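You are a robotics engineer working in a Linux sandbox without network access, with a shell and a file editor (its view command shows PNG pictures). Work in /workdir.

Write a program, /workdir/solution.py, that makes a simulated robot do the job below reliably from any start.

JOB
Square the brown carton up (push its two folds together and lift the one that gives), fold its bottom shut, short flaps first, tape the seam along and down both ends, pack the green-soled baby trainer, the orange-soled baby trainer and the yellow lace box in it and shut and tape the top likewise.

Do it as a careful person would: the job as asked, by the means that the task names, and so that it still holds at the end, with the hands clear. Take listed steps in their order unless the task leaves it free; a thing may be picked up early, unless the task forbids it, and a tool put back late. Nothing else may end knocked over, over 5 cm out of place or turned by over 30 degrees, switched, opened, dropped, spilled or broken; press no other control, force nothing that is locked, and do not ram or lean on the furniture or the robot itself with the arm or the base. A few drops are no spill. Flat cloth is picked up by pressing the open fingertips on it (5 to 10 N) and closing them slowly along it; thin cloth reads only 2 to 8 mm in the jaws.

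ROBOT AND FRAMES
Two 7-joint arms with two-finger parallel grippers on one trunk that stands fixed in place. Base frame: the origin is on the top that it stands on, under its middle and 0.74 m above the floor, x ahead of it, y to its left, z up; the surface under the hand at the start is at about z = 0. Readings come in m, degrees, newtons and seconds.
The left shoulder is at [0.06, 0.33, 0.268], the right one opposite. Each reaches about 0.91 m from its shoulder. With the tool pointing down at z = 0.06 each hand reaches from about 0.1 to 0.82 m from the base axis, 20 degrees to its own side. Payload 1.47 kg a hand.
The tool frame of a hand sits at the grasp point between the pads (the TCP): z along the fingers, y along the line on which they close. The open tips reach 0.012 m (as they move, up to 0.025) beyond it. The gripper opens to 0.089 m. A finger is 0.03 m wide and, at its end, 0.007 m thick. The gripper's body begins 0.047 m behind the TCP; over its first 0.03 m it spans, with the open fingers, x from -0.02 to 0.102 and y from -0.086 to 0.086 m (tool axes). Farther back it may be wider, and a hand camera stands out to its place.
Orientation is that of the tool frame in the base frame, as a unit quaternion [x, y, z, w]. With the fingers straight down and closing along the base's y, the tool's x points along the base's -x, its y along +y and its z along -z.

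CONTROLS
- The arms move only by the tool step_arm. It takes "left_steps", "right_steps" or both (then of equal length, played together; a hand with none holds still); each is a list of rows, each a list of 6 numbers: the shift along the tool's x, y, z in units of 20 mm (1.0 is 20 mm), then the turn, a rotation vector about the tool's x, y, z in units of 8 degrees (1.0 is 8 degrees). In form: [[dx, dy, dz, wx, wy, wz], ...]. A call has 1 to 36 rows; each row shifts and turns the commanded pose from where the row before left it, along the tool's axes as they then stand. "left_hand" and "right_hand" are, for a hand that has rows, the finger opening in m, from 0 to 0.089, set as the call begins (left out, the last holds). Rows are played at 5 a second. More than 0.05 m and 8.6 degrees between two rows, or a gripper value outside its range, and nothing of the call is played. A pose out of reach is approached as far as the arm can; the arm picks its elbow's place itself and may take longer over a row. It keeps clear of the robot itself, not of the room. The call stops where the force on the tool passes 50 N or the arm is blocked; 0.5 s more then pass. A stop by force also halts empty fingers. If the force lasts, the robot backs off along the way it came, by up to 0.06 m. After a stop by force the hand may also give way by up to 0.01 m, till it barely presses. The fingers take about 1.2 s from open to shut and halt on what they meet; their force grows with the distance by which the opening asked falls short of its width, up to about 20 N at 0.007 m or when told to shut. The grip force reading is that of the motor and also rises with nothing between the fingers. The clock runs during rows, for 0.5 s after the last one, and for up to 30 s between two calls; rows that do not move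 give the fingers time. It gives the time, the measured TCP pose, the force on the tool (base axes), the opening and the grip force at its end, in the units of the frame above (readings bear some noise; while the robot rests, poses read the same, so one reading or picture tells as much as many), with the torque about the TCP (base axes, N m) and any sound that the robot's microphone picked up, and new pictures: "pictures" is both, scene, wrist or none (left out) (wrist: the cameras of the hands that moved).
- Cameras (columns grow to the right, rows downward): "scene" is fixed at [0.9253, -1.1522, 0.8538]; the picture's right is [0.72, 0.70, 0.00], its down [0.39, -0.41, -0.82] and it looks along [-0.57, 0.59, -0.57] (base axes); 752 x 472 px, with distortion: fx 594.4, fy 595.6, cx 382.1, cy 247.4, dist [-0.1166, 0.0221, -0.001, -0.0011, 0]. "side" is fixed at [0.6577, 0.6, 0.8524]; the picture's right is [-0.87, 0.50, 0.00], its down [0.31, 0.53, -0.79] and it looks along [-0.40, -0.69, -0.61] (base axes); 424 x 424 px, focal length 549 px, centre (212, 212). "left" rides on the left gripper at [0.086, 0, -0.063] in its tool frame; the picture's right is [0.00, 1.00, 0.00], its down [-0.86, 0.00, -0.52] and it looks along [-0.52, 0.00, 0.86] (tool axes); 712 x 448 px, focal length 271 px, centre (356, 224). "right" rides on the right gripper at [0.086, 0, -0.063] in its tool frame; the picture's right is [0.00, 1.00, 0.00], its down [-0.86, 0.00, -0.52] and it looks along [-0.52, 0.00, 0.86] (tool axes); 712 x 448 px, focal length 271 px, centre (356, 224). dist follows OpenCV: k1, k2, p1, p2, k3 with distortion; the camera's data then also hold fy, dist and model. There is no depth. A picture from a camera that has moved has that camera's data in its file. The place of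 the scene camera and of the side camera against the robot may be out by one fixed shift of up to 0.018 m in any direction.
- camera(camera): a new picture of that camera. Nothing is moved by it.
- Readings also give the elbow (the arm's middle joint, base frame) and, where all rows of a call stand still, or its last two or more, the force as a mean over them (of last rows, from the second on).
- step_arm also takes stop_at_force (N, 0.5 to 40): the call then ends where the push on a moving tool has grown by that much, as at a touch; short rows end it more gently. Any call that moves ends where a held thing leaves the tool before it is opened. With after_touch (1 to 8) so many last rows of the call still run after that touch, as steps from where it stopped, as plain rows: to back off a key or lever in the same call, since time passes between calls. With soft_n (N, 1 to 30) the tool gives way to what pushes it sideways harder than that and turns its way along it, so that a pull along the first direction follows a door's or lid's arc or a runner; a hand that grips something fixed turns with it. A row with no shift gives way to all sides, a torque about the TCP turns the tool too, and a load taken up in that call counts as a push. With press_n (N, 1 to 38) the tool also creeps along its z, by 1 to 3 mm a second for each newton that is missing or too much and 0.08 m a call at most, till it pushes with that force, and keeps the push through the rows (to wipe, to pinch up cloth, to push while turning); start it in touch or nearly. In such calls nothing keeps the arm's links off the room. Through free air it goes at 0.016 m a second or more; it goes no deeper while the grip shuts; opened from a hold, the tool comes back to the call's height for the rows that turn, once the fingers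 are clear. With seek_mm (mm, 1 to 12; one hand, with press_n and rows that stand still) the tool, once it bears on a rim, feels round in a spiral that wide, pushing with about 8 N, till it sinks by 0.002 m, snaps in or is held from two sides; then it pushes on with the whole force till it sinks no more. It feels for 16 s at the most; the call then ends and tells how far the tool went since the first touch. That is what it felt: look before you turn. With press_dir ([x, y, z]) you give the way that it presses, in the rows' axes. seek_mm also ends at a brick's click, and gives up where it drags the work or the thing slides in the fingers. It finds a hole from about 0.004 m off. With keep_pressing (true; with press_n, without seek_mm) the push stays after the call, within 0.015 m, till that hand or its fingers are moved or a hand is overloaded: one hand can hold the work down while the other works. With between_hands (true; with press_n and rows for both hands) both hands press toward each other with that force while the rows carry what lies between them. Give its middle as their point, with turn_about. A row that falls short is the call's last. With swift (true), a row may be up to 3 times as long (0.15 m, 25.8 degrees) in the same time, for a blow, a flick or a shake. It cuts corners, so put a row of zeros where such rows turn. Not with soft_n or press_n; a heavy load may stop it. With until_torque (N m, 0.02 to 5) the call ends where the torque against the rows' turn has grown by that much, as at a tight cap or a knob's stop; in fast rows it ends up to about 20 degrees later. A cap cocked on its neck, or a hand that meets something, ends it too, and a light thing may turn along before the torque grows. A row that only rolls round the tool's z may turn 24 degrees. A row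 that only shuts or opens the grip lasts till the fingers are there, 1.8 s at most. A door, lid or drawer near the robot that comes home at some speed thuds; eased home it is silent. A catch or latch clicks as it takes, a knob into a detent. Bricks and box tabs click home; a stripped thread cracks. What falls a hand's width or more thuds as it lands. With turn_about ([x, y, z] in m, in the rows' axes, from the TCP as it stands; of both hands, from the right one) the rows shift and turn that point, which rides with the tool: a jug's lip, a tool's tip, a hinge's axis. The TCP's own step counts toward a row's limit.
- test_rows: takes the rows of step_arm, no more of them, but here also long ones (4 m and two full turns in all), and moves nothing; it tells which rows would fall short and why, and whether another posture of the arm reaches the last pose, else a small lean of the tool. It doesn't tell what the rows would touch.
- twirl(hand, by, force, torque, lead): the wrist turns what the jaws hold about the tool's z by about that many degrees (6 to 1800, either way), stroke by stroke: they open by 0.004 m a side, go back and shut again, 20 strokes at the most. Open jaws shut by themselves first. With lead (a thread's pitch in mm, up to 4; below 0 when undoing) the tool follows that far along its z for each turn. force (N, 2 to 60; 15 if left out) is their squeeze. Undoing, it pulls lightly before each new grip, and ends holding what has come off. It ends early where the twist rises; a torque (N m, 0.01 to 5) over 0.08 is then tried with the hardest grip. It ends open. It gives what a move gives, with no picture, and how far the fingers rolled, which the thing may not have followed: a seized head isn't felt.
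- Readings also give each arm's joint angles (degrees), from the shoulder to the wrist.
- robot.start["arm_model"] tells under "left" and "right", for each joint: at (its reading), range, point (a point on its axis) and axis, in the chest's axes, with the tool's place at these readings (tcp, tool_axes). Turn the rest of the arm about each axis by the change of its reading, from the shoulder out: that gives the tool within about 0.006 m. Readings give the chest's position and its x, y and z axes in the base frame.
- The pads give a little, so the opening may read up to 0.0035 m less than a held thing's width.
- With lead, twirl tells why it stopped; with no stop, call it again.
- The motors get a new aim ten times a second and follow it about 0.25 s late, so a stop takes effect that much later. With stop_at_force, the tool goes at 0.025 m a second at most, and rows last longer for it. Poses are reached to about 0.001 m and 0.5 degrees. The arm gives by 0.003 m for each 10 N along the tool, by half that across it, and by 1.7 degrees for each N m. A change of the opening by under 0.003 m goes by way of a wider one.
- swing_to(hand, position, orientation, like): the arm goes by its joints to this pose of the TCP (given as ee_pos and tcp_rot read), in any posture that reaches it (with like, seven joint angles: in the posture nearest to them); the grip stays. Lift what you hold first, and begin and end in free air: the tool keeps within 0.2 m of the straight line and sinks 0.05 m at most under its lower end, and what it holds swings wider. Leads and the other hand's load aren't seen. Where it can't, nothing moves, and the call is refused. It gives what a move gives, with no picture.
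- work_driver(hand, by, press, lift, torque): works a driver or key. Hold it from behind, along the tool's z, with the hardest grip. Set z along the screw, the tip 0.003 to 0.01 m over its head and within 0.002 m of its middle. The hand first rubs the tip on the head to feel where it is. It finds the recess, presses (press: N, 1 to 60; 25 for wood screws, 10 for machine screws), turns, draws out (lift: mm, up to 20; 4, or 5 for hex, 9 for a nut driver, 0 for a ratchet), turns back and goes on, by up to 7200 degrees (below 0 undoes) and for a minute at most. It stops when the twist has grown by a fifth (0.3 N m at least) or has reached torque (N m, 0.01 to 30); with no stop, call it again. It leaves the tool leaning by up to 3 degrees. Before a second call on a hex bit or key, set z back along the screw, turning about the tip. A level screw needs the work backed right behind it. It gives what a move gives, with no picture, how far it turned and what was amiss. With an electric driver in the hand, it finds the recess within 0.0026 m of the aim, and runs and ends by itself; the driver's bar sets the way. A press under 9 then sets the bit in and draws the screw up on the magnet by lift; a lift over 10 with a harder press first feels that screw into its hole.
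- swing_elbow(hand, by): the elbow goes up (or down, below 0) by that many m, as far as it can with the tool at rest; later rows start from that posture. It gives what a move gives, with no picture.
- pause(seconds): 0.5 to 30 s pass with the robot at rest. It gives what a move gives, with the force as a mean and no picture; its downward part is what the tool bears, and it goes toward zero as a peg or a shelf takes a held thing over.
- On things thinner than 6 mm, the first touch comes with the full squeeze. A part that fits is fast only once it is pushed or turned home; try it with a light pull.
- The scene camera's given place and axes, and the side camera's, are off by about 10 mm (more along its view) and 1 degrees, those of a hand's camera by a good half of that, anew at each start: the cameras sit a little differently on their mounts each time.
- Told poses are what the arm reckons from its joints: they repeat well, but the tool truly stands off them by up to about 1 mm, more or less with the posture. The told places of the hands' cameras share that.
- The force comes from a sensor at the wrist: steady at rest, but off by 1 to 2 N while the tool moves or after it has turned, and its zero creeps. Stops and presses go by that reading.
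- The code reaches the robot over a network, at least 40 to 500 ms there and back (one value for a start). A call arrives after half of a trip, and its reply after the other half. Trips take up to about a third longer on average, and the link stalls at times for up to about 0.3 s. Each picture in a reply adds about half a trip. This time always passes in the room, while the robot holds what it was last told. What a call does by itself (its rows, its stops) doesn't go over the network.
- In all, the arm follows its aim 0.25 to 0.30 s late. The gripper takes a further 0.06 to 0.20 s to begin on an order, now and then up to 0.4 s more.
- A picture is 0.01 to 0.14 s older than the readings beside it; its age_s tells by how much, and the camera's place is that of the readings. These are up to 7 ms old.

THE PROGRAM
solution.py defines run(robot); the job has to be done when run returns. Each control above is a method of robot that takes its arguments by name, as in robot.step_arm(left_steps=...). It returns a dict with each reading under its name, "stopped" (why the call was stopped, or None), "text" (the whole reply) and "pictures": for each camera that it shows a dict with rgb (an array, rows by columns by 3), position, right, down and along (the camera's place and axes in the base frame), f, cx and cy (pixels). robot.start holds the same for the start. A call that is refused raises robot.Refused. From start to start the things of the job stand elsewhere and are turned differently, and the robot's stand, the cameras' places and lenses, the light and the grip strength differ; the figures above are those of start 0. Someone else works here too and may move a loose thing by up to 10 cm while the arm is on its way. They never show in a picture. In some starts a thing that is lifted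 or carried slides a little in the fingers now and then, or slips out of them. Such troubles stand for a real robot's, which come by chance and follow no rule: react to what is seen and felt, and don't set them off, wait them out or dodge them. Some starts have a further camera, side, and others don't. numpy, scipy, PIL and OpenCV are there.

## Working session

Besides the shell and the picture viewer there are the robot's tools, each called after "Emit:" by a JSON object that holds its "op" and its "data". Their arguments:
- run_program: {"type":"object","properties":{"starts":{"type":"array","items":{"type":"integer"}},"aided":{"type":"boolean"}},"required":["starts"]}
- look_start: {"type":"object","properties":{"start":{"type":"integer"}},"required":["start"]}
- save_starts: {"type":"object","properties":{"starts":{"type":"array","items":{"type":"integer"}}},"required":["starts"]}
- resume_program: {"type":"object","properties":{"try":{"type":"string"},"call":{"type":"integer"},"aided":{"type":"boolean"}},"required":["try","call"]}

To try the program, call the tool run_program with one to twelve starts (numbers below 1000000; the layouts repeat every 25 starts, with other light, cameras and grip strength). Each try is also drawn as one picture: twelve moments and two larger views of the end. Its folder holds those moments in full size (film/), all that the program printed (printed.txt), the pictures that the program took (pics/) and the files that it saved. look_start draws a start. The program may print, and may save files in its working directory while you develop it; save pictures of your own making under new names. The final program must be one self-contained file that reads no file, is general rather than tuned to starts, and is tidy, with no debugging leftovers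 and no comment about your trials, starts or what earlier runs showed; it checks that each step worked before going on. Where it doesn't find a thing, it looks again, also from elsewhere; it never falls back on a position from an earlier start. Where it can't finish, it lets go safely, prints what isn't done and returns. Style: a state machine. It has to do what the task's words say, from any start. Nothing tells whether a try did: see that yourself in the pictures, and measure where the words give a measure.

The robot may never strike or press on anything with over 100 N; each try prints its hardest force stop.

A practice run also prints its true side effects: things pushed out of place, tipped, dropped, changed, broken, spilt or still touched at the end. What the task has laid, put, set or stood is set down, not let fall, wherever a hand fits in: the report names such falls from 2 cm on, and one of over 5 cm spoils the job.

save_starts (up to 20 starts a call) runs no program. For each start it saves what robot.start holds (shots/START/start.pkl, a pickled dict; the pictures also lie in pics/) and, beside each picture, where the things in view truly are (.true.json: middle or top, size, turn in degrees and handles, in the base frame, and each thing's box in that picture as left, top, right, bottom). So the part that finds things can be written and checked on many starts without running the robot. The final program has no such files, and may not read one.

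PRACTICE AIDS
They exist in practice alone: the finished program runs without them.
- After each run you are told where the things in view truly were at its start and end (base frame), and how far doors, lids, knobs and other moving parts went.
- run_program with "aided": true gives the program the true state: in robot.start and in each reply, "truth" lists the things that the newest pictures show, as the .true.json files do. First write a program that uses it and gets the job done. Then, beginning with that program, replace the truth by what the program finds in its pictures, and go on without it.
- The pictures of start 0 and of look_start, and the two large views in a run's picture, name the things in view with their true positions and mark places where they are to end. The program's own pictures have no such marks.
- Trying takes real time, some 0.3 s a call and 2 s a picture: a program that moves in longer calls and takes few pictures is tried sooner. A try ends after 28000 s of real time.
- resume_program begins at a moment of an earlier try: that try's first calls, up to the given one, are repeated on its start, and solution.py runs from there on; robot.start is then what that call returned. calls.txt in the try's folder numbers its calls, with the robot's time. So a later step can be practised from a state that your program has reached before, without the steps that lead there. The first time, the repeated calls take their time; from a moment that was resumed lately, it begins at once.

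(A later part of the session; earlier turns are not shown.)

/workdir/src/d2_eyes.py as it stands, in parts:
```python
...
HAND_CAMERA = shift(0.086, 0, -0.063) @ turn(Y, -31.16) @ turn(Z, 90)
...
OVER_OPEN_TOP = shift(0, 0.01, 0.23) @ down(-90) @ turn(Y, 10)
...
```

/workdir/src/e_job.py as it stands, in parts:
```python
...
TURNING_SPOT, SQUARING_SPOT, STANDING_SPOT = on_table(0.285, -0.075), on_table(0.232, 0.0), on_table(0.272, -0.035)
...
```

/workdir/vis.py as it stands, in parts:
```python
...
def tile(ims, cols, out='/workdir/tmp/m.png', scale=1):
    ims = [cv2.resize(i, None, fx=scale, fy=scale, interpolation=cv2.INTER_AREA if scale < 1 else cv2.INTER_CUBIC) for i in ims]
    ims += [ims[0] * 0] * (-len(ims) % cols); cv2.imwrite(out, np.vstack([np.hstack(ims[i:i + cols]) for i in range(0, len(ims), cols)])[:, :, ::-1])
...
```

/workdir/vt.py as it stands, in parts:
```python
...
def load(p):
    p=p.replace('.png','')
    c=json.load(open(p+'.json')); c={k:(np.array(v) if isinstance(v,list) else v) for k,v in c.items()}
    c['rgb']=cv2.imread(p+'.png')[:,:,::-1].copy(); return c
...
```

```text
truly, at the start (base frame, m): brown carton middle [0.126, -0.095, 0.002], turned -90.0 degrees; green-soled baby trainer middle [0.251, 0.258, 0.029], turned -171.0 degrees; brown carton inside top [0.086, -0.095, 0.079], turned -90.0 degrees; orange-soled baby trainer middle [0.206, 0.11, 0.029], turned -86.0 degrees; yellow lace box middle [0.071, 0.173, 0.013], turned -46.0 degrees; notebook middle [0.501, 0.295, 0.007], turned -10.0 degrees; leaflet middle [0.485, -0.17, 0.133], turned -90.0 degrees; brown carton left top flap middle [0.206, -0.06, 0.008], turned to 0.0 degrees (shut 90.0, open 0.0); brown carton front top flap middle [0.21, -0.095, 0.002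], turned to 0.0 degrees (shut 90.0, open 0.0); brown carton back top flap middle [0.21, -0.245, 0.011], turned to 0.0 degrees (shut 90.0, open 0.0); brown carton left wall middle [0.126, -0.06, 0.008], turned to 2.0 degrees (shut 90.0, open 0.0); brown carton back wall middle [0.126, -0.245, 0.011], turned to 178.0 degrees (shut 90.0, open 0.0)
truly, at the end (base frame, m): brown carton middle [0.356, -0.033, 0.047], turned -90.0 degrees; brown carton inside top [0.28, -0.033, 0.008], turned -90.0 degrees; orange-soled baby trainer middle [0.23, -0.016, 0.035], turned -176.0 degrees; yellow lace box middle [0.334, 0.023, 0.02], turned -90.0 degrees; brown carton right top flap middle [0.278, -0.109, 0.089], turned to 90.0 degrees (shut 90.0, open 0.0); brown carton left top flap middle [0.281, 0.038, 0.089], turned to 90.0 degrees (shut 90.0, open 0.0); brown carton back top flap middle [0.241, -0.039, 0.093], turned to 90.2 degrees (shut 90.0, open 0.0); brown carton front top flap middle [0.318, -0.033, 0.093], turned to 90.3 degrees (shut 90.0, open 0.0); brown carton right wall middle [0.279, -0.148, 0.047], turned to 87.7 degrees (shut 90.0, open 0.0); brown carton left wall middle [0.279, 0.076, 0.047], turned to 87.7 degrees (shut 90.0, open 0.0); brown carton back wall middle [0.203, -0.039, 0.047], turned to 92.3 degrees (shut 90.0, open 0.0); leaflet middle [0.485, -0.17, 0.133], turned -90.0 degrees; brown carton left bottom flap middle [0.281, 0.038, 0.005], turned to 89.7 degrees (shut 90.0, open 0.0); brown carton back bottom flap middle [0.241, -0.039, 0.002], turned to 90.0 degrees (shut 90.0, open 0.0); brown carton front bottom flap middle [0.318, -0.033, 0.002], turned to 90.0 degrees (shut 90.0, open 0.0)
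truly, parts that move: brown carton left top flap turns from 90 (shut) to 0 (open) degrees: 0 at the start, 0 to 107.6 on the way, 90 at the end; brown carton front top flap turns from 90 (shut) to 0 (open) degrees: 0 at the start, -1.1 to 90.8 on the way, 90.3 at the end; brown carton back top flap turns from 90 (shut) to 0 (open) degrees: 0 at the start, -0.3 to 90.3 on the way, 90.2 at the end; brown carton left wall turns from 90 (shut) to 0 (open) degrees: 2 at the start, 2 to 135 on the way, 87.7 at the end; brown carton back wall turns from 90 (shut) to 0 (open) degrees: 178 at the start, 45 to 178 on the way, 92.3 at the end; brown carton left bottom flap turns from 90 (shut) to 0 (open) degrees: 0 at the start, 0 to 151.2 on the way, 89.7 at the end; brown carton front bottom flap turns from 90 (shut) to 0 (open) degrees: 0 at the start, 0 to 90.3 on the way, 90 at the end; brown carton back bottom flap turns from 90 (shut) to 0 (open) degrees: 0 at the start, 0 to 90.3 on the way, 90 at the end
clear_bench: the green-soled trainer is not where it was
pack: a move of the left hand was cut short

start 140: the program ran to its end; ended at 1457 s after 705 calls; force stops 0; side effects: none; picture: runs/078_start140/film.png
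truly, at the start (base frame, m): brown carton middle [0.155, -0.128, 0.002], turned -122.0 degrees; green-soled baby trainer middle [0.275, 0.224, 0.029], turned -73.0 degrees; brown carton inside top [0.121, -0.107, 0.079], turned -122.0 degrees; orange-soled baby trainer middle [0.239, 0.074, 0.029], turned 75.0 degrees; yellow lace box middle [0.077, 0.146, 0.013], turned -162.0 degrees; leaflet middle [0.508, -0.22, 0.133], turned -88.0 degrees; brown carton left top flap middle [0.241, -0.14, 0.008], turned to 0.0 degrees (shut 90.0, open 0.0); brown carton front top flap middle [0.226, -0.172, 0.002], turned to 0.0 degrees (shut 90.0, open 0.0); notebook middle [0.501, 0.295, 0.007], turned -10.0 degrees; brown carton left wall middle [0.173, -0.098, 0.008], turned to 2.0 degrees (shut 90.0, open 0.0); brown carton back top flap middle [0.147, -0.299, 0.011], turned to 0.0 degrees (shut 90.0, open 0.0); brown carton left bottom flap middle [0.105, -0.056, 0.008], turned to 0.0 degrees (shut 90.0, open 0.0)
truly, at the end (base frame, m): brown carton middle [0.348, -0.03, 0.047], turned -91.0 degrees; green-soled baby trainer middle [0.278, -0.06, 0.036], turned 180.0 degrees; brown carton inside top [0.272, -0.029, 0.008], turned -91.0 degrees; orange-soled baby trainer middle [0.225, -0.007, 0.035], turned 175.0 degrees; yellow lace box middle [0.327, 0.027, 0.02], turned -91.0 degrees; brown carton left top flap middle [0.274, 0.042, 0.089], turned to 90.0 degrees (shut 90.0, open 0.0); brown carton right top flap middle [0.269, -0.106, 0.089], turned to 90.0 degrees (shut 90.0, open 0.0); brown carton back top flap middle [0.233, -0.034, 0.093], turned to 90.2 degrees (shut 90.0, open 0.0); brown carton front top flap middle [0.31, -0.03, 0.093], turned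 to 90.3 degrees (shut 90.0, open 0.0); brown carton right wall middle [0.27, -0.144, 0.047], turned to 87.7 degrees (shut 90.0, open 0.0); brown carton left wall middle [0.273, 0.08, 0.047], turned to 87.7 degrees (shut 90.0, open 0.0); brown carton back wall middle [0.195, -0.034, 0.047], turned to 92.3 degrees (shut 90.0, open 0.0); brown carton left bottom flap middle [0.274, 0.042, 0.005], turned to 89.7 degrees (shut 90.0, open 0.0); leaflet middle [0.515, -0.222, 0.133], turned -89.0 degrees; brown carton back bottom flap middle [0.233, -0.034, 0.002], turned to 90.0 degrees (shut 90.0, open 0.0); brown carton front bottom flap middle [0.31, -0.03, 0.002], turned to 90.0 degrees (shut 90.0, open 0.0)
truly, parts that move: brown carton left top flap turns from 90 (shut) to 0 (open) degrees: 0 at the start, 0 to 107.3 on the way, 90 at the end; brown carton front top flap turns from 90 (shut) to 0 (open) degrees: 0 at the start, -1.1 to 90.8 on the way, 90.3 at the end; brown carton left wall turns from 90 (shut) to 0 (open) degrees: 2 at the start, 2 to 135 on the way, 87.7 at the end; brown carton back top flap turns from 90 (shut) to 0 (open) degrees: 0 at the start, -0.2 to 90.3 on the way, 90.2 at the end; brown carton left bottom flap turns from 90 (shut) to 0 (open) degrees: 0 at the start, 0 to 149.9 on the way, 89.7 at the end; brown carton back wall turns from 90 (shut) to 0 (open) degrees: 178 at the start, 45 to 178 on the way, 92.3 at the end; brown carton front bottom flap turns from 90 (shut) to 0 (open) degrees: 0 at the start, 0 to 90.3 on the way, 90 at the end; brown carton back bottom flap turns from 90 (shut) to 0 (open) degrees: 0 at the start, 0 to 90.3 on the way, 90 at the end
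clear_bench: the orange-soled trainer is not where it was

start 143: the program ran to its end; ended at 1364 s after 705 calls; force stops 0; side effects: none; picture: runs/078_start143/film.png
truly, at the start (base frame, m): brown carton middle [0.18, -0.201, 0.002], turned -95.0 degrees; green-soled baby trainer middle [0.204, 0.16, 0.029], turned -74.0 degrees; brown carton inside top [0.14, -0.198, 0.079], turned -95.0 degrees; orange-soled baby trainer middle [0.15, -0.013, 0.029], turned 103.0 degrees; yellow lace box middle [0.061, 0.132, 0.013], turned 169.0 degrees; leaflet middle [0.46, -0.304, 0.133], turned -96.0 degrees; notebook middle [0.501, 0.195, 0.007], turned -10.0 degrees; brown carton back top flap middle [0.251, -0.357, 0.011], turned to 0.0 degrees (shut 90.0, open 0.0); brown carton left top flap middle [0.262, -0.173, 0.008], turned to 0.0 degrees (shut 90.0, open 0.0); brown carton back wall middle [0.167, -0.351, 0.011], turned to 178.0 degrees (shut 90.0, open 0.0); red tape gun middle [0.135, -0.555, 0.029], turned -2.0 degrees; brown carton front top flap middle [0.263, -0.208, 0.002], turned to 0.0 degrees (shut 90.0, open 0.0); brown carton left wall middle [0.182, -0.166, 0.008], turned to 2.0 degrees (shut 90.0, open 0.0)
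truly, at the end (base frame, m): brown carton middle [0.347, -0.032, 0.047], turned -91.0 degrees; green-soled baby trainer middle [0.277, -0.064, 0.036], turned -179.0 degrees; brown carton inside top [0.27, -0.031, 0.008], turned -91.0 degrees; orange-soled baby trainer middle [0.221, -0.012, 0.035], turned -178.0 degrees; yellow lace box middle [0.325, 0.028, 0.02], turned -91.0 degrees; brown carton left top flap middle [0.271, 0.042, 0.089], turned to 90.0 degrees (shut 90.0, open 0.0); brown carton right top flap middle [0.268, -0.105, 0.089], turned to 90.0 degrees (shut 90.0, open 0.0); brown carton back top flap middle [0.231, -0.032, 0.093], turned to 90.2 degrees (shut 90.0, open 0.0); brown carton front top flap middle [0.309, -0.031, 0.093], turned to 90.3 degrees (shut 90.0, open 0.0); brown carton left wall middle [0.271, 0.08, 0.047], turned to 89.1 degrees (shut 90.0, open 0.0); brown carton right wall middle [0.268, -0.144, 0.047], turned to 89.1 degrees (shut 90.0, open 0.0); brown carton back wall middle [0.193, -0.032, 0.047], turned to 90.9 degrees (shut 90.0, open 0.0); brown carton left bottom flap middle [0.271, 0.042, 0.005], turned to 89.7 degrees (shut 90.0, open 0.0); leaflet middle [0.46, -0.304, 0.133], turned -96.0 degrees; brown carton back bottom flap middle [0.231, -0.032, 0.002], turned to 90.0 degrees (shut 90.0, open 0.0); notebook middle [0.501, 0.195, 0.007], turned -10.0 degrees
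truly, parts that move: brown carton back top flap turns from 90 (shut) to 0 (open) degrees: 0 at the start, -0.2 to 90.3 on the way, 90.2 at the end; brown carton left top flap turns from 90 (shut) to 0 (open) degrees: 0 at the start, 0 to 107.7 on the way, 90 at the end; brown carton back wall turns from 90 (shut) to 0 (open) degrees: 178 at the start, 45 to 178 on the way, 90.9 at the end; brown carton front top flap turns from 90 (shut) to 0 (open) degrees: 0 at the start, -2 to 91.2 on the way, 90.3 at the end; brown carton left wall turns from 90 (shut) to 0 (open) degrees: 2 at the start, 2 to 135 on the way, 89.1 at the end; brown carton back bottom flap turns from 90 (shut) to 0 (open) degrees: 0 at the start, 0 to 90.4 on the way, 90 at the end; brown carton front bottom flap turns from 90 (shut) to 0 (open) degrees: 0 at the start, 0 to 90.3 on the way, 90 at the end; brown carton left bottom flap turns from 90 (shut) to 0 (open) degrees: 0 at the start, 0 to 152.1 on the way, 89.7 at the end
pack: a move of the left hand was cut short
```

```bash
cd /workdir && cp solution.py tmp/solution_078.py && rm -rf tmp/src_078 && cp -r src tmp/src_078; cat ends.py; python3 - 078 < ends.py; ls runs/078_start121 runs/078_start121/film; ls runs/078_start121/pics | wc -l
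```

```text
# python3 - RUN < ends.py : the last pair of carton views of each try
import glob,json,cv2,sys,numpy as np
tiles=[]
for d in sorted(glob.glob(f'/workdir/runs/{sys.argv[1]}_*')):
    row=[]
    for h,s in (('left',1),('right',-1)):
        for f in sorted(glob.glob(f'{d}/pics/*_{h}.json'),key=lambda f:-int(f.split('/')[-1].split('_')[0])):
            c=json.load(open(f)); p=c['position']
            if abs(p[0]-.255)<.004 and .38<p[2]<.45 and abs(c['along'][0])<.03: break
        im=cv2.imread(f[:-4]+'png')[60:400,196:516]; im=cv2.resize(im,(240,255),interpolation=cv2.INTER_AREA)
        cv2.putText(im,d.split('start')[1]+h[0],(3,16),0,.55,(0,0,255),2); row.append(im)
    tiles.append(np.hstack(row))
tiles+=[tiles[0]*0]*(-len(tiles)%3)
cv2.imwrite('/workdir/tmp/m.png',np.vstack([np.hstack(tiles[i:i+3]) for i in range(0,len(tiles),3)]))
runs/078_start121:
calls.txt
film
film.png
pics
printed.txt
solution.py

runs/078_start121/film:
00_0s.png
01_51s.png
02_87s.png
03_164s.png
04_236s.png
05_335s.png
06_469s.png
07_647s.png
08_844s.png
09_1042s.png
10_1218s.png
11_1364s.png
196
```

View /workdir/tmp/m.png

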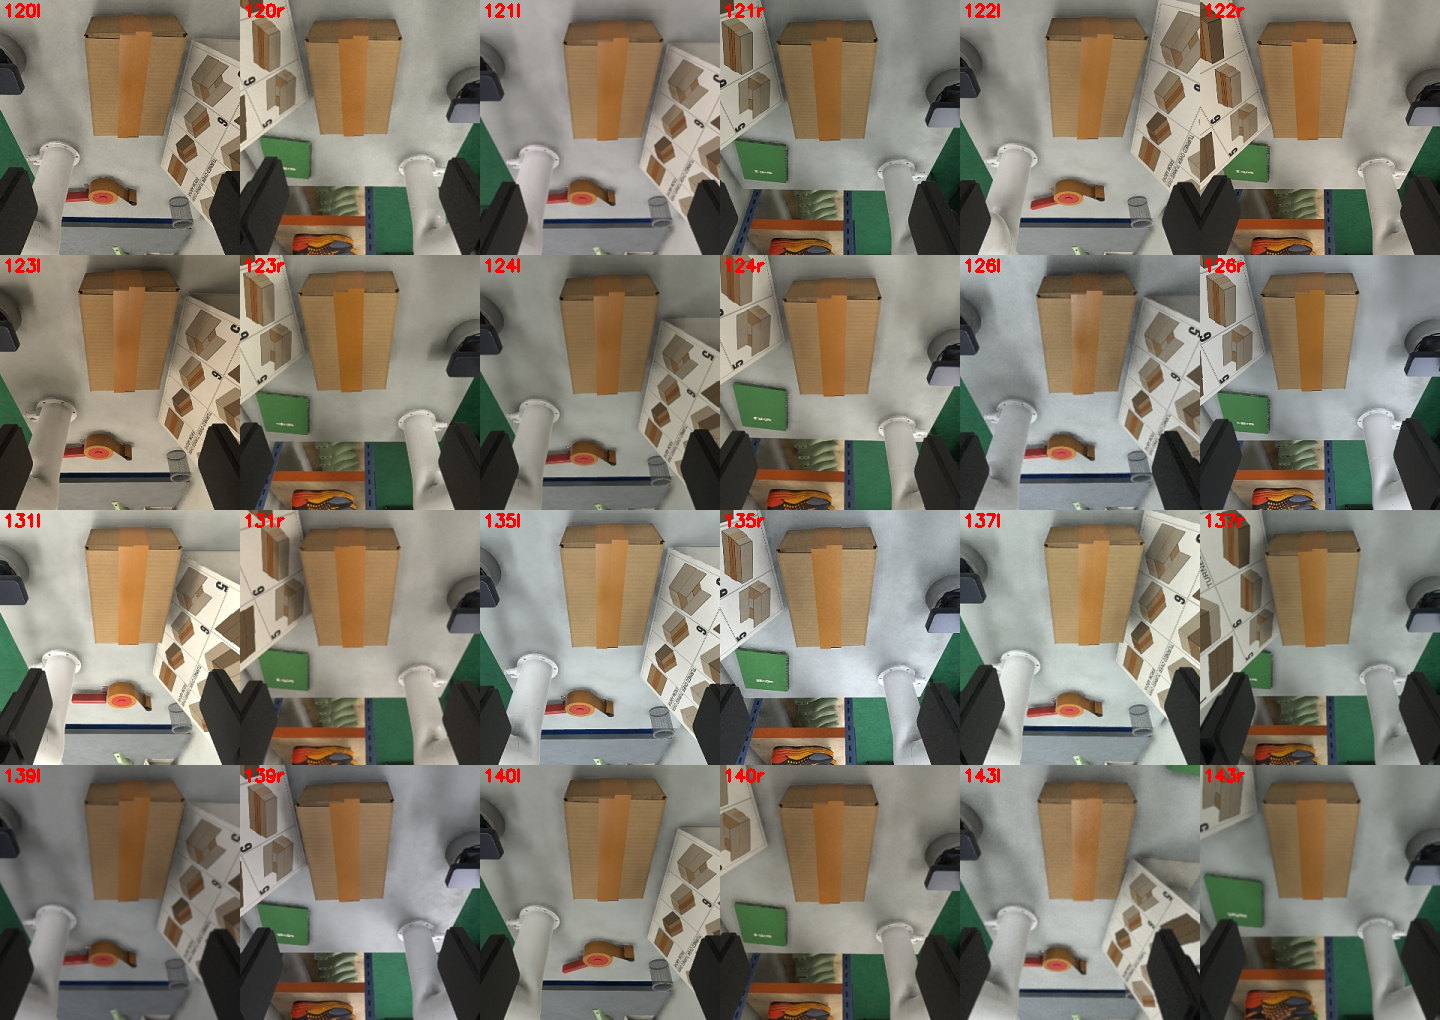

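```bash
cd /workdir && cat > inside.py <<'EOF'
# python3 - RUN < inside.py : the last view into the open carton of each try
import glob,json,cv2,sys,numpy as np
tiles=[]
for d in sorted(glob.glob(f'/workdir/runs/{sys.argv[1]}_*')):
    for f in sorted(glob.glob(f'{d}/pics/*_left.json'),key=lambda f:-int(f.split('/')[-1].split('_')[0])):
        c=json.load(open(f)); p=c['position']
        if abs(p[0]-.272)<.02 and .26<p[2]<.32 and abs(c['along'][0])<.06 and abs(p[1]-.06)<.04: break
    im=cv2.imread(f[:-4]+'png')[40:400,196:516]
    cv2.putText(im,d.split('start')[1],(3,16),0,.55,(0,0,255),2); tiles.append(cv2.resize(im,(240,270),interpolation=cv2.INTER_AREA))
tiles+=[tiles[0]*0]*(-len(tiles)%6)
cv2.imwrite('/workdir/tmp/m.png',np.vstack([np.hstack(tiles[i:i+6]) for i in range(0,len(tiles),6)]))
EOF
python3 - 078 < inside.py; sed -n 100,103p runs/078_start139/calls.txt | cut -c1-250; grep -n "cut short" -B22 -A6 src/b_arm.py | head -90
```

```text
100 178.2 s swing_to
101 178.3 s test_rows
102 180.5 s step_arm
103 180.6 s camera
426-        options.update({hand + '_hand': float(width) for hand, width in (widths or {}).items()})
427-        done = 0
428-        while done < max(map(len, paths.values())):
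429-            for hand, path in paths.items():
430-                part = [self.aim[hand], *path[done:done + 36]]
431-                options[hand + '_steps'], self.aim[hand] = rows_along(part), part[-1]
432-            self.take_in(self.robot.step_arm(**options))
433-            stopped = self.reply['stopped'] or ''
434-            if not stopped and 'out of reach' not in self.reply['text']:
435-                done += 36
436-                continue
437-            self.aim.update({hand: self.pose(hand) for hand in (HANDS if stopped else ways)})
438-            # Fingers that come off card they pressed on are reported as if they had lost it.
439-            parted = re.search(r'row (\d+) \((\w+) hand\): the held thing left', stopped)
440-            if not parted or len(self.load[parted[2]]):
441-                return False
442-            done += max(int(parted[1]) - 2, 0)
443-        return True
444-
445-    def follow(self, ways, **options):
446-        """As move, for a motion that has to get to its end."""
447-        if not self.move(ways, **options):
448:            raise Trouble('a move of the ' + ' and '.join(ways) + ' hand was cut short')
449-
450-    def grip(self, widths):
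451-        widths = {hand: width for hand, width in widths.items() if abs(width - self.width(hand)) > 0.001}
452-        if widths:
453-            self.move({hand: [self.aim[hand]] for hand in widths}, widths, settle=1)
454-
```

View /workdir/tmp/m.png

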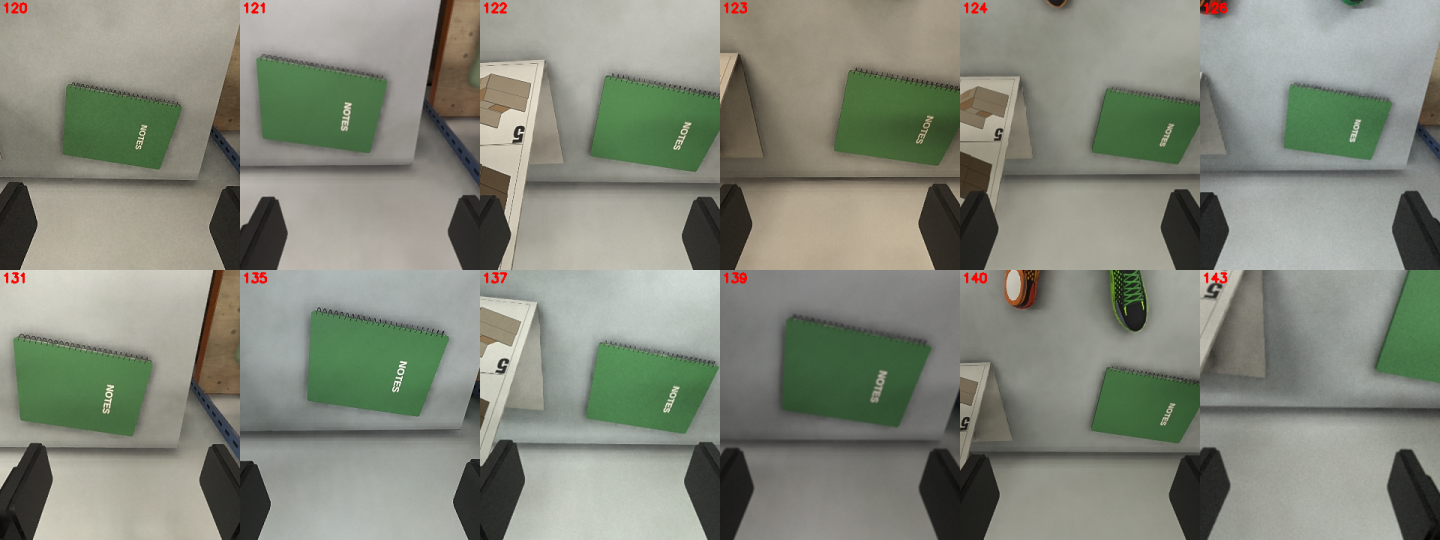

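```bash
cd /workdir && cat > inside.py <<'EOF'
# python3 - RUN < inside.py : the last view into the open carton of each try
from vis import *
C=STANDING_SPOT@OVER_OPEN_TOP@HAND_CAMERA
tiles=[]
for d in sorted(glob.glob(f'/workdir/runs/{sys.argv[1]}_*')):
    fs=[f for f in sorted(glob.glob(f'{d}/pics/*_left.json'),key=lambda f:int(f.split('/')[-1].split('_')[0])) for c in [json.load(open(f))] if norm(c['position']-C[:3,3])<.025 and c['along']@C[:3,2]>.995]
    im=cv2.imread(fs[-1][:-4]+'png')[20:380,196:516]
    cv2.putText(im,d.split('start')[1],(3,22),0,.8,(0,0,255),2); tiles.append(cv2.resize(im,(240,270),interpolation=cv2.INTER_AREA))
tiles+=[tiles[0]*0]*(-len(tiles)%6)
cv2.imwrite('/workdir/tmp/m.png',np.vstack([np.hstack(tiles[i:i+6]) for i in range(0,len(tiles),6)]))
EOF
python3 - 078 < inside.py
```

```text
(no output)
```

View /workdir/tmp/m.png

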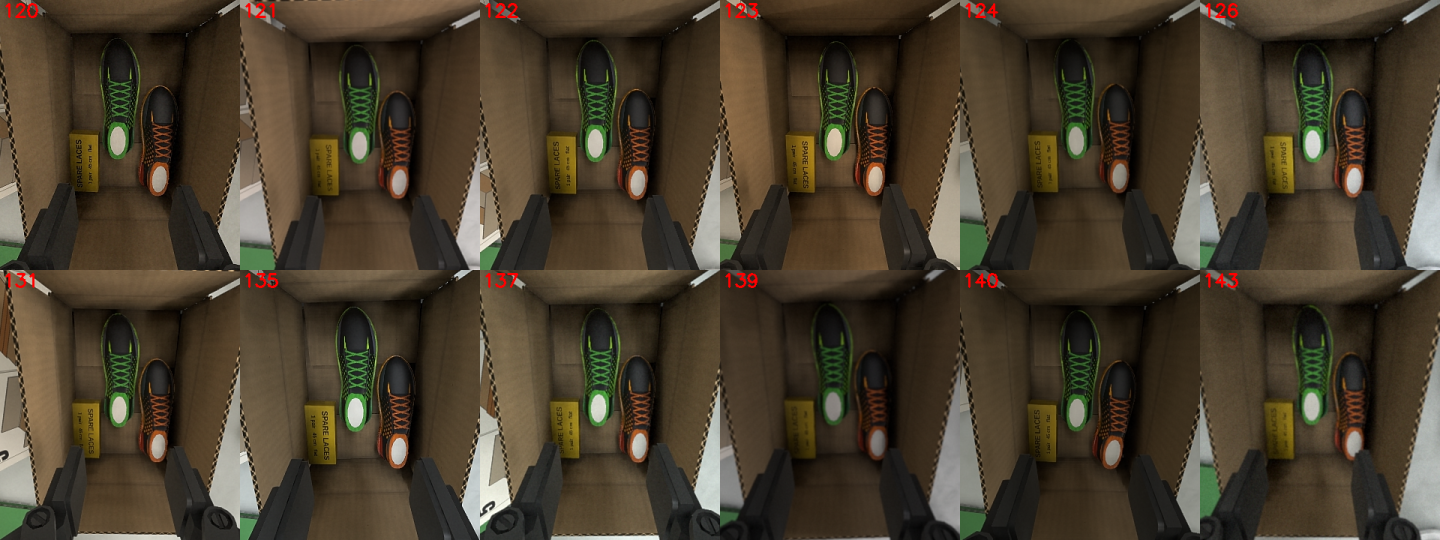

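```bash
cd /workdir && cat > trouble.py <<'EOF'
# python3 - RUN START.. < trouble.py : the pictures before each new survey
from vis import *
rows=[]
for s in sys.argv[2:]:
    fs=sorted(glob.glob(f'runs/{sys.argv[1]}_start{s}/pics/*t.png'),key=lambda f:int(f.split('/')[-1].split('_')[0]))
    at=[k for k,f in enumerate(fs) if 'left' in f and norm(np.subtract(json.load(open(f[:-3]+'json'))['position'],(.4,.25,.46)))<.02][1:]
    for k in at:
        for f in fs[k-6:k-1]+[fs[k]]:
            im=cv2.resize(cv2.imread(f),(267,168),interpolation=cv2.INTER_AREA); cv2.putText(im,s+' '+os.path.basename(f)[:-4],(3,14),0,.5,(0,0,255),2); rows.append(im[:,:,::-1])
tile(rows,6)
EOF
python3 - 078 131 139 143 < trouble.py
```

```text
(no output)
```

View /workdir/tmp/m.png

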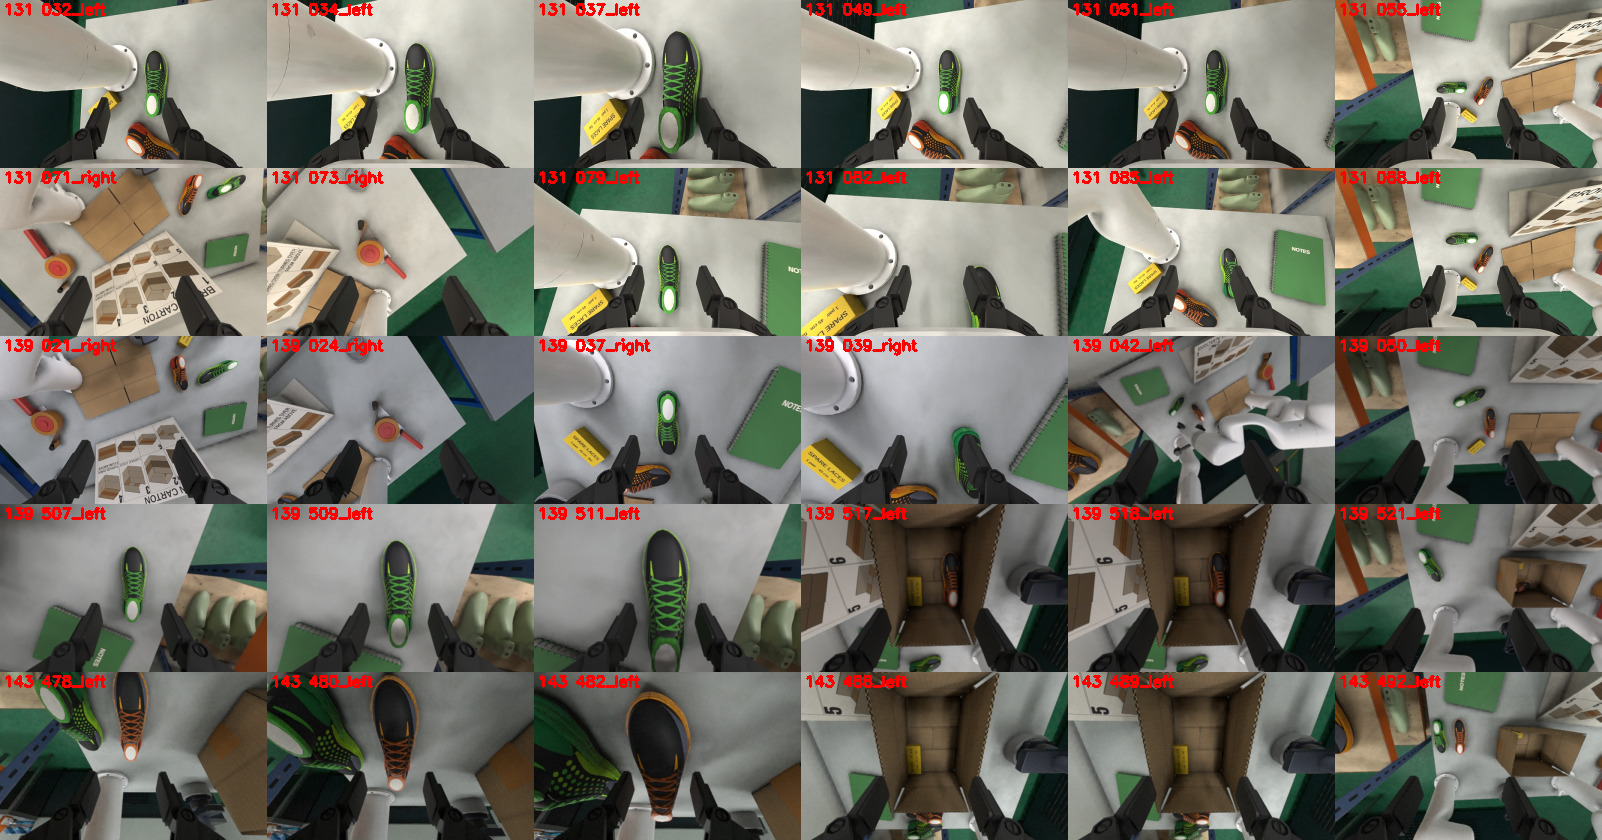

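Emit:
{"op": "run_program", "data": {"starts": [125,142,127,128,129,130,133,134,136,138,141,144]}}

```text
start 125: the program ran to its end; ended at 1639 s after 831 calls; force stops 0; side effects: none; picture: runs/079_start125/film.png
truly, at the start (base frame, m): brown carton middle [0.218, -0.284, 0.002], turned 102.0 degrees; green-soled baby trainer middle [-0.01, -0.635, 0.029], turned 52.0 degrees; brown carton inside top [0.256, -0.275, 0.079], turned 102.0 degrees; orange-soled baby trainer middle [0.208, -0.503, 0.029], turned -66.0 degrees; yellow lace box middle [0.25, -0.601, 0.013], turned -8.0 degrees; brown carton back bottom flap middle [0.268, -0.119, 0.011], turned to 0.0 degrees (shut 90.0, open 0.0); notebook middle [-0.201, -0.695, 0.007], turned 170.0 degrees; brown carton back wall middle [0.186, -0.137, 0.011], turned to 178.0 degrees (shut 90.0, open 0.0); brown carton front bottom flap middle [0.3, -0.266, 0.002], turned to 0.0 degrees (shut 90.0, open 0.0); brown carton left bottom flap middle [0.303, -0.301, 0.008], turned to 0.0 degrees (shut 90.0, open 0.0)
truly, at the end (base frame, m): brown carton middle [0.357, -0.027, 0.047], turned -89.0 degrees; green-soled baby trainer middle [0.287, -0.055, 0.036], turned -178.0 degrees; brown carton inside top [0.281, -0.028, 0.008], turned -89.0 degrees; orange-soled baby trainer middle [0.232, -0.008, 0.035], turned -179.0 degrees; yellow lace box middle [0.334, 0.029, 0.02], turned 91.0 degrees; brown carton right top flap middle [0.28, -0.105, 0.089], turned to 90.0 degrees (shut 90.0, open 0.0); brown carton right wall middle [0.282, -0.143, 0.047], turned to 87.7 degrees (shut 90.0, open 0.0); brown carton back top flap middle [0.242, -0.034, 0.093], turned to 90.3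 degrees (shut 90.0, open 0.0); brown carton front top flap middle [0.319, -0.027, 0.093], turned to 90.3 degrees (shut 90.0, open 0.0)
truly, parts that move: brown carton back bottom flap turns from 90 (shut) to 0 (open) degrees: 0 at the start, 0 to 90.3 on the way, 90 at the end; brown carton back wall turns from 90 (shut) to 0 (open) degrees: 178 at the start, 45 to 178 on the way, 92.3 at the end; brown carton front bottom flap turns from 90 (shut) to 0 (open) degrees: 0 at the start, 0 to 90.3 on the way, 90 at the end; brown carton left bottom flap turns from 90 (shut) to 0 (open) degrees: 0 at the start, 0 to 151.3 on the way, 89.7 at the end; brown carton left wall turns from 90 (shut) to 0 (open) degrees: 2 at the start, 2 to 135 on the way, 87.7 at the end; brown carton left top flap turns from 90 (shut) to 0 (open) degrees: 0 at the start, 0 to 107.3 on the way, 90 at the end; brown carton front top flap turns from 90 (shut) to 0 (open) degrees: 0 at the start, -1.6 to 90.8 on the way, 90.3 at the end; brown carton back top flap turns from 90 (shut) to 0 (open) degrees: 0 at the start, -0.6 to 90.3 on the way, 90.3 at the end
put_gun_back: the work is out of reach for the right arm

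start 142: the program ran to its end; ended at 1630 s after 829 calls; force stops 0; side effects: none; picture: runs/079_start142/film.png
truly, at the start (base frame, m): brown carton middle [0.242, -0.302, 0.002], turned 89.0 degrees; green-soled baby trainer middle [0.102, -0.622, 0.029], turned 142.0 degrees; brown carton inside top [0.281, -0.303, 0.079], turned 89.0 degrees; orange-soled baby trainer middle [0.056, -0.485, 0.029], turned 88.0 degrees; yellow lace box middle [0.289, -0.59, 0.013], turned -23.0 degrees; brown carton back bottom flap middle [0.328, -0.153, 0.011], turned to 0.0 degrees (shut 90.0, open 0.0); brown carton back wall middle [0.244, -0.152, 0.011], turned to 178.0 degrees (shut 90.0, open 0.0); brown carton front bottom flap middle [0.325, -0.303, 0.002], turned to 0.0 degrees (shut 90.0, open 0.0); notebook middle [-0.201, -0.695, 0.007], turned 170.0 degrees; brown carton left bottom flap middle [0.321, -0.338, 0.008], turned to 0.0 degrees (shut 90.0, open 0.0); brown carton back top flap middle [0.16, -0.151, 0.011], turned to 0.0 degrees (shut 90.0, open 0.0); brown carton left wall middle [0.241, -0.337, 0.008], turned to 2.0 degrees (shut 90.0, open 0.0)
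truly, at the end (base frame, m): brown carton middle [0.348, -0.031, 0.047], turned -90.0 degrees; green-soled baby trainer middle [0.277, -0.059, 0.036], turned -179.0 degrees; brown carton inside top [0.272, -0.03, 0.008], turned -90.0 degrees; orange-soled baby trainer middle [0.224, -0.013, 0.035], turned 178.0 degrees; yellow lace box middle [0.327, 0.026, 0.02], turned 89.0 degrees; brown carton right top flap middle [0.27, -0.107, 0.089], turned to 90.0 degrees (shut 90.0, open 0.0); brown carton right wall middle [0.271, -0.145, 0.047], turned to 87.7 degrees (shut 90.0, open 0.0); brown carton front top flap middle [0.31, -0.03, 0.093], turned to 90.3 degrees (shut 90.0, open 0.0); brown carton back top flap middle [0.233, -0.035, 0.093], turned to 90.2 degrees (shut 90.0, open 0.0)
truly, parts that move: brown carton back bottom flap turns from 90 (shut) to 0 (open) degrees: 0 at the start, 0 to 90.3 on the way, 90 at the end; brown carton back wall turns from 90 (shut) to 0 (open) degrees: 178 at the start, 45 to 178 on the way, 92.3 at the end; brown carton front bottom flap turns from 90 (shut) to 0 (open) degrees: 0 at the start, 0 to 90.3 on the way, 90 at the end; brown carton left bottom flap turns from 90 (shut) to 0 (open) degrees: 0 at the start, 0 to 152 on the way, 89.7 at the end; brown carton back top flap turns from 90 (shut) to 0 (open) degrees: 0 at the start, -0.3 to 90.3 on the way, 90.2 at the end; brown carton left wall turns from 90 (shut) to 0 (open) degrees: 2 at the start, 2 to 135 on the way, 87.7 at the end; brown carton left top flap turns from 90 (shut) to 0 (open) degrees: 0 at the start, 0 to 107.5 on the way, 90 at the end; brown carton front top flap turns from 90 (shut) to 0 (open) degrees: 0 at the start, -1.4 to 90.8 on the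 way, 90.3 at the end

start 127: the program ran to its end; ended at 1342 s after 690 calls; force stops 0; side effects: none; picture: runs/079_start127/film.png
truly, at the start (base frame, m): brown carton middle [0.188, -0.124, 0.002], turned -101.0 degrees; green-soled baby trainer middle [0.209, 0.188, 0.029], turned -75.0 degrees; brown carton inside top [0.149, -0.117, 0.079], turned -101.0 degrees; orange-soled baby trainer middle [0.213, 0.08, 0.029], turned -89.0 degrees; yellow lace box middle [0.021, 0.21, 0.013], turned 4.0 degrees; leaflet middle [0.464, -0.18, 0.133], turned -79.0 degrees; notebook middle [0.501, 0.295, 0.007], turned -10.0 degrees; brown carton left top flap middle [0.273, -0.105, 0.008], turned to 0.0 degrees (shut 90.0, open 0.0); brown carton front top flap middle [0.27, -0.14, 0.002], turned to 0.0 degrees (shut 90.0, open 0.0); brown carton back top flap middle [0.242, -0.287, 0.011], turned to 0.0 degrees (shut 90.0, open 0.0); brown carton left wall middle [0.194, -0.09, 0.008], turned to 2.0 degrees (shut 90.0, open 0.0); brown carton back wall middle [0.16, -0.271, 0.011], turned to 178.0 degrees (shut 90.0, open 0.0); brown carton left bottom flap middle [0.116, -0.075, 0.008], turned to 0.0 degrees (shut 90.0, open 0.0); brown carton front bottom flap middle [0.105, -0.109, 0.002], turned to 0.0 degrees (shut 90.0, open 0.0); brown carton back bottom flap middle [0.077, -0.256, 0.011], turned to 0.0 degrees (shut 90.0, open 0.0)
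truly, at the end (base frame, m): brown carton middle [0.348, -0.03, 0.047], turned -91.0 degrees; green-soled baby trainer middle [0.277, -0.062, 0.036], turned -179.0 degrees; brown carton inside top [0.271, -0.029, 0.008], turned -91.0 degrees; orange-soled baby trainer middle [0.222, -0.01, 0.035], turned -179.0 degrees; yellow lace box middle [0.326, 0.027, 0.02], turned 89.0 degrees; brown carton left top flap middle [0.273, 0.042, 0.089], turned to 90.0 degrees (shut 90.0, open 0.0); brown carton right top flap middle [0.268, -0.106, 0.089], turned to 90.0 degrees (shut 90.0, open 0.0); brown carton back top flap middle [0.232, -0.034, 0.093], turned to 90.3 degrees (shut 90.0, open 0.0); brown carton front top flap middle [0.309, -0.03, 0.093], turned to 90.3 degrees (shut 90.0, open 0.0); brown carton left wall middle [0.273, 0.08, 0.047], turned to 87.7 degrees (shut 90.0, open 0.0); brown carton right wall middle [0.269, -0.144, 0.047], turned to 87.7 degrees (shut 90.0, open 0.0); brown carton back wall middle [0.194, -0.034, 0.047], turned to 92.3 degrees (shut 90.0, open 0.0); leaflet middle [0.489, -0.184, 0.133], turned -86.0 degrees; brown carton left bottom flap middle [0.273, 0.042, 0.005], turned to 89.7 degrees (shut 90.0, open 0.0); brown carton back bottom flap middle [0.232, -0.034, 0.002], turned to 90.0 degrees (shut 90.0, open 0.0); brown carton front bottom flap middle [0.309, -0.03, 0.002], turned to 90.0 degrees (shut 90.0, open 0.0)
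truly, parts that move: brown carton left top flap turns from 90 (shut) to 0 (open) degrees: 0 at the start, 0 to 107.5 on the way, 90 at the end; brown carton front top flap turns from 90 (shut) to 0 (open) degrees: 0 at the start, -1.6 to 90.8 on the way, 90.3 at the end; brown carton back top flap turns from 90 (shut) to 0 (open) degrees: 0 at the start, -1.5 to 90.3 on the way, 90.3 at the end; brown carton left wall turns from 90 (shut) to 0 (open) degrees: 2 at the start, 2 to 135 on the way, 87.7 at the end; brown carton back wall turns from 90 (shut) to 0 (open) degrees: 178 at the start, 45 to 178 on the way, 92.3 at the end; brown carton left bottom flap turns from 90 (shut) to 0 (open) degrees: 0 at the start, 0 to 152 on the way, 89.7 at the end; brown carton front bottom flap turns from 90 (shut) to 0 (open) degrees: 0 at the start, 0 to 90.3 on the way, 90 at the end; brown carton back bottom flap turns from 90 (shut) to 0 (open) degrees: 0 at the start, 0 to 90.3 on the way, 90 at the end
clear_bench: the green-soled trainer is not where it was

start 128: the program ran to its end; ended at 1192 s after 638 calls; force stops 0; side effects: none; picture: runs/079_start128/film.png
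truly, at the start (base frame, m): brown carton middle [0.126, -0.095, 0.002], turned -90.0 degrees; green-soled baby trainer middle [0.179, 0.233, 0.029], turned -94.0 degrees; brown carton inside top [0.086, -0.095, 0.079], turned -90.0 degrees; orange-soled baby trainer middle [0.146, 0.099, 0.029], turned -170.0 degrees; yellow lace box middle [0.022, 0.17, 0.013], turned 8.0 degrees; leaflet middle [0.485, -0.17, 0.133], turned -90.0 degrees; notebook middle [0.501, 0.295, 0.007], turned -10.0 degrees; brown carton front top flap middle [0.21, -0.095, 0.002], turned to 0.0 degrees (shut 90.0, open 0.0); brown carton back top flap middle [0.21, -0.245, 0.011], turned to 0.0 degrees (shut 90.0, open 0.0); brown carton left top flap middle [0.206, -0.06, 0.008], turned to 0.0 degrees (shut 90.0, open 0.0); brown carton right top flap middle [0.206, -0.28, 0.004], turned to -0.0 degrees (shut 90.0, open 0.0); brown carton left wall middle [0.126, -0.06, 0.008], turned to 2.0 degrees (shut 90.0, open 0.0); brown carton back wall middle [0.126, -0.245, 0.011], turned to 178.0 degrees (shut 90.0, open 0.0)
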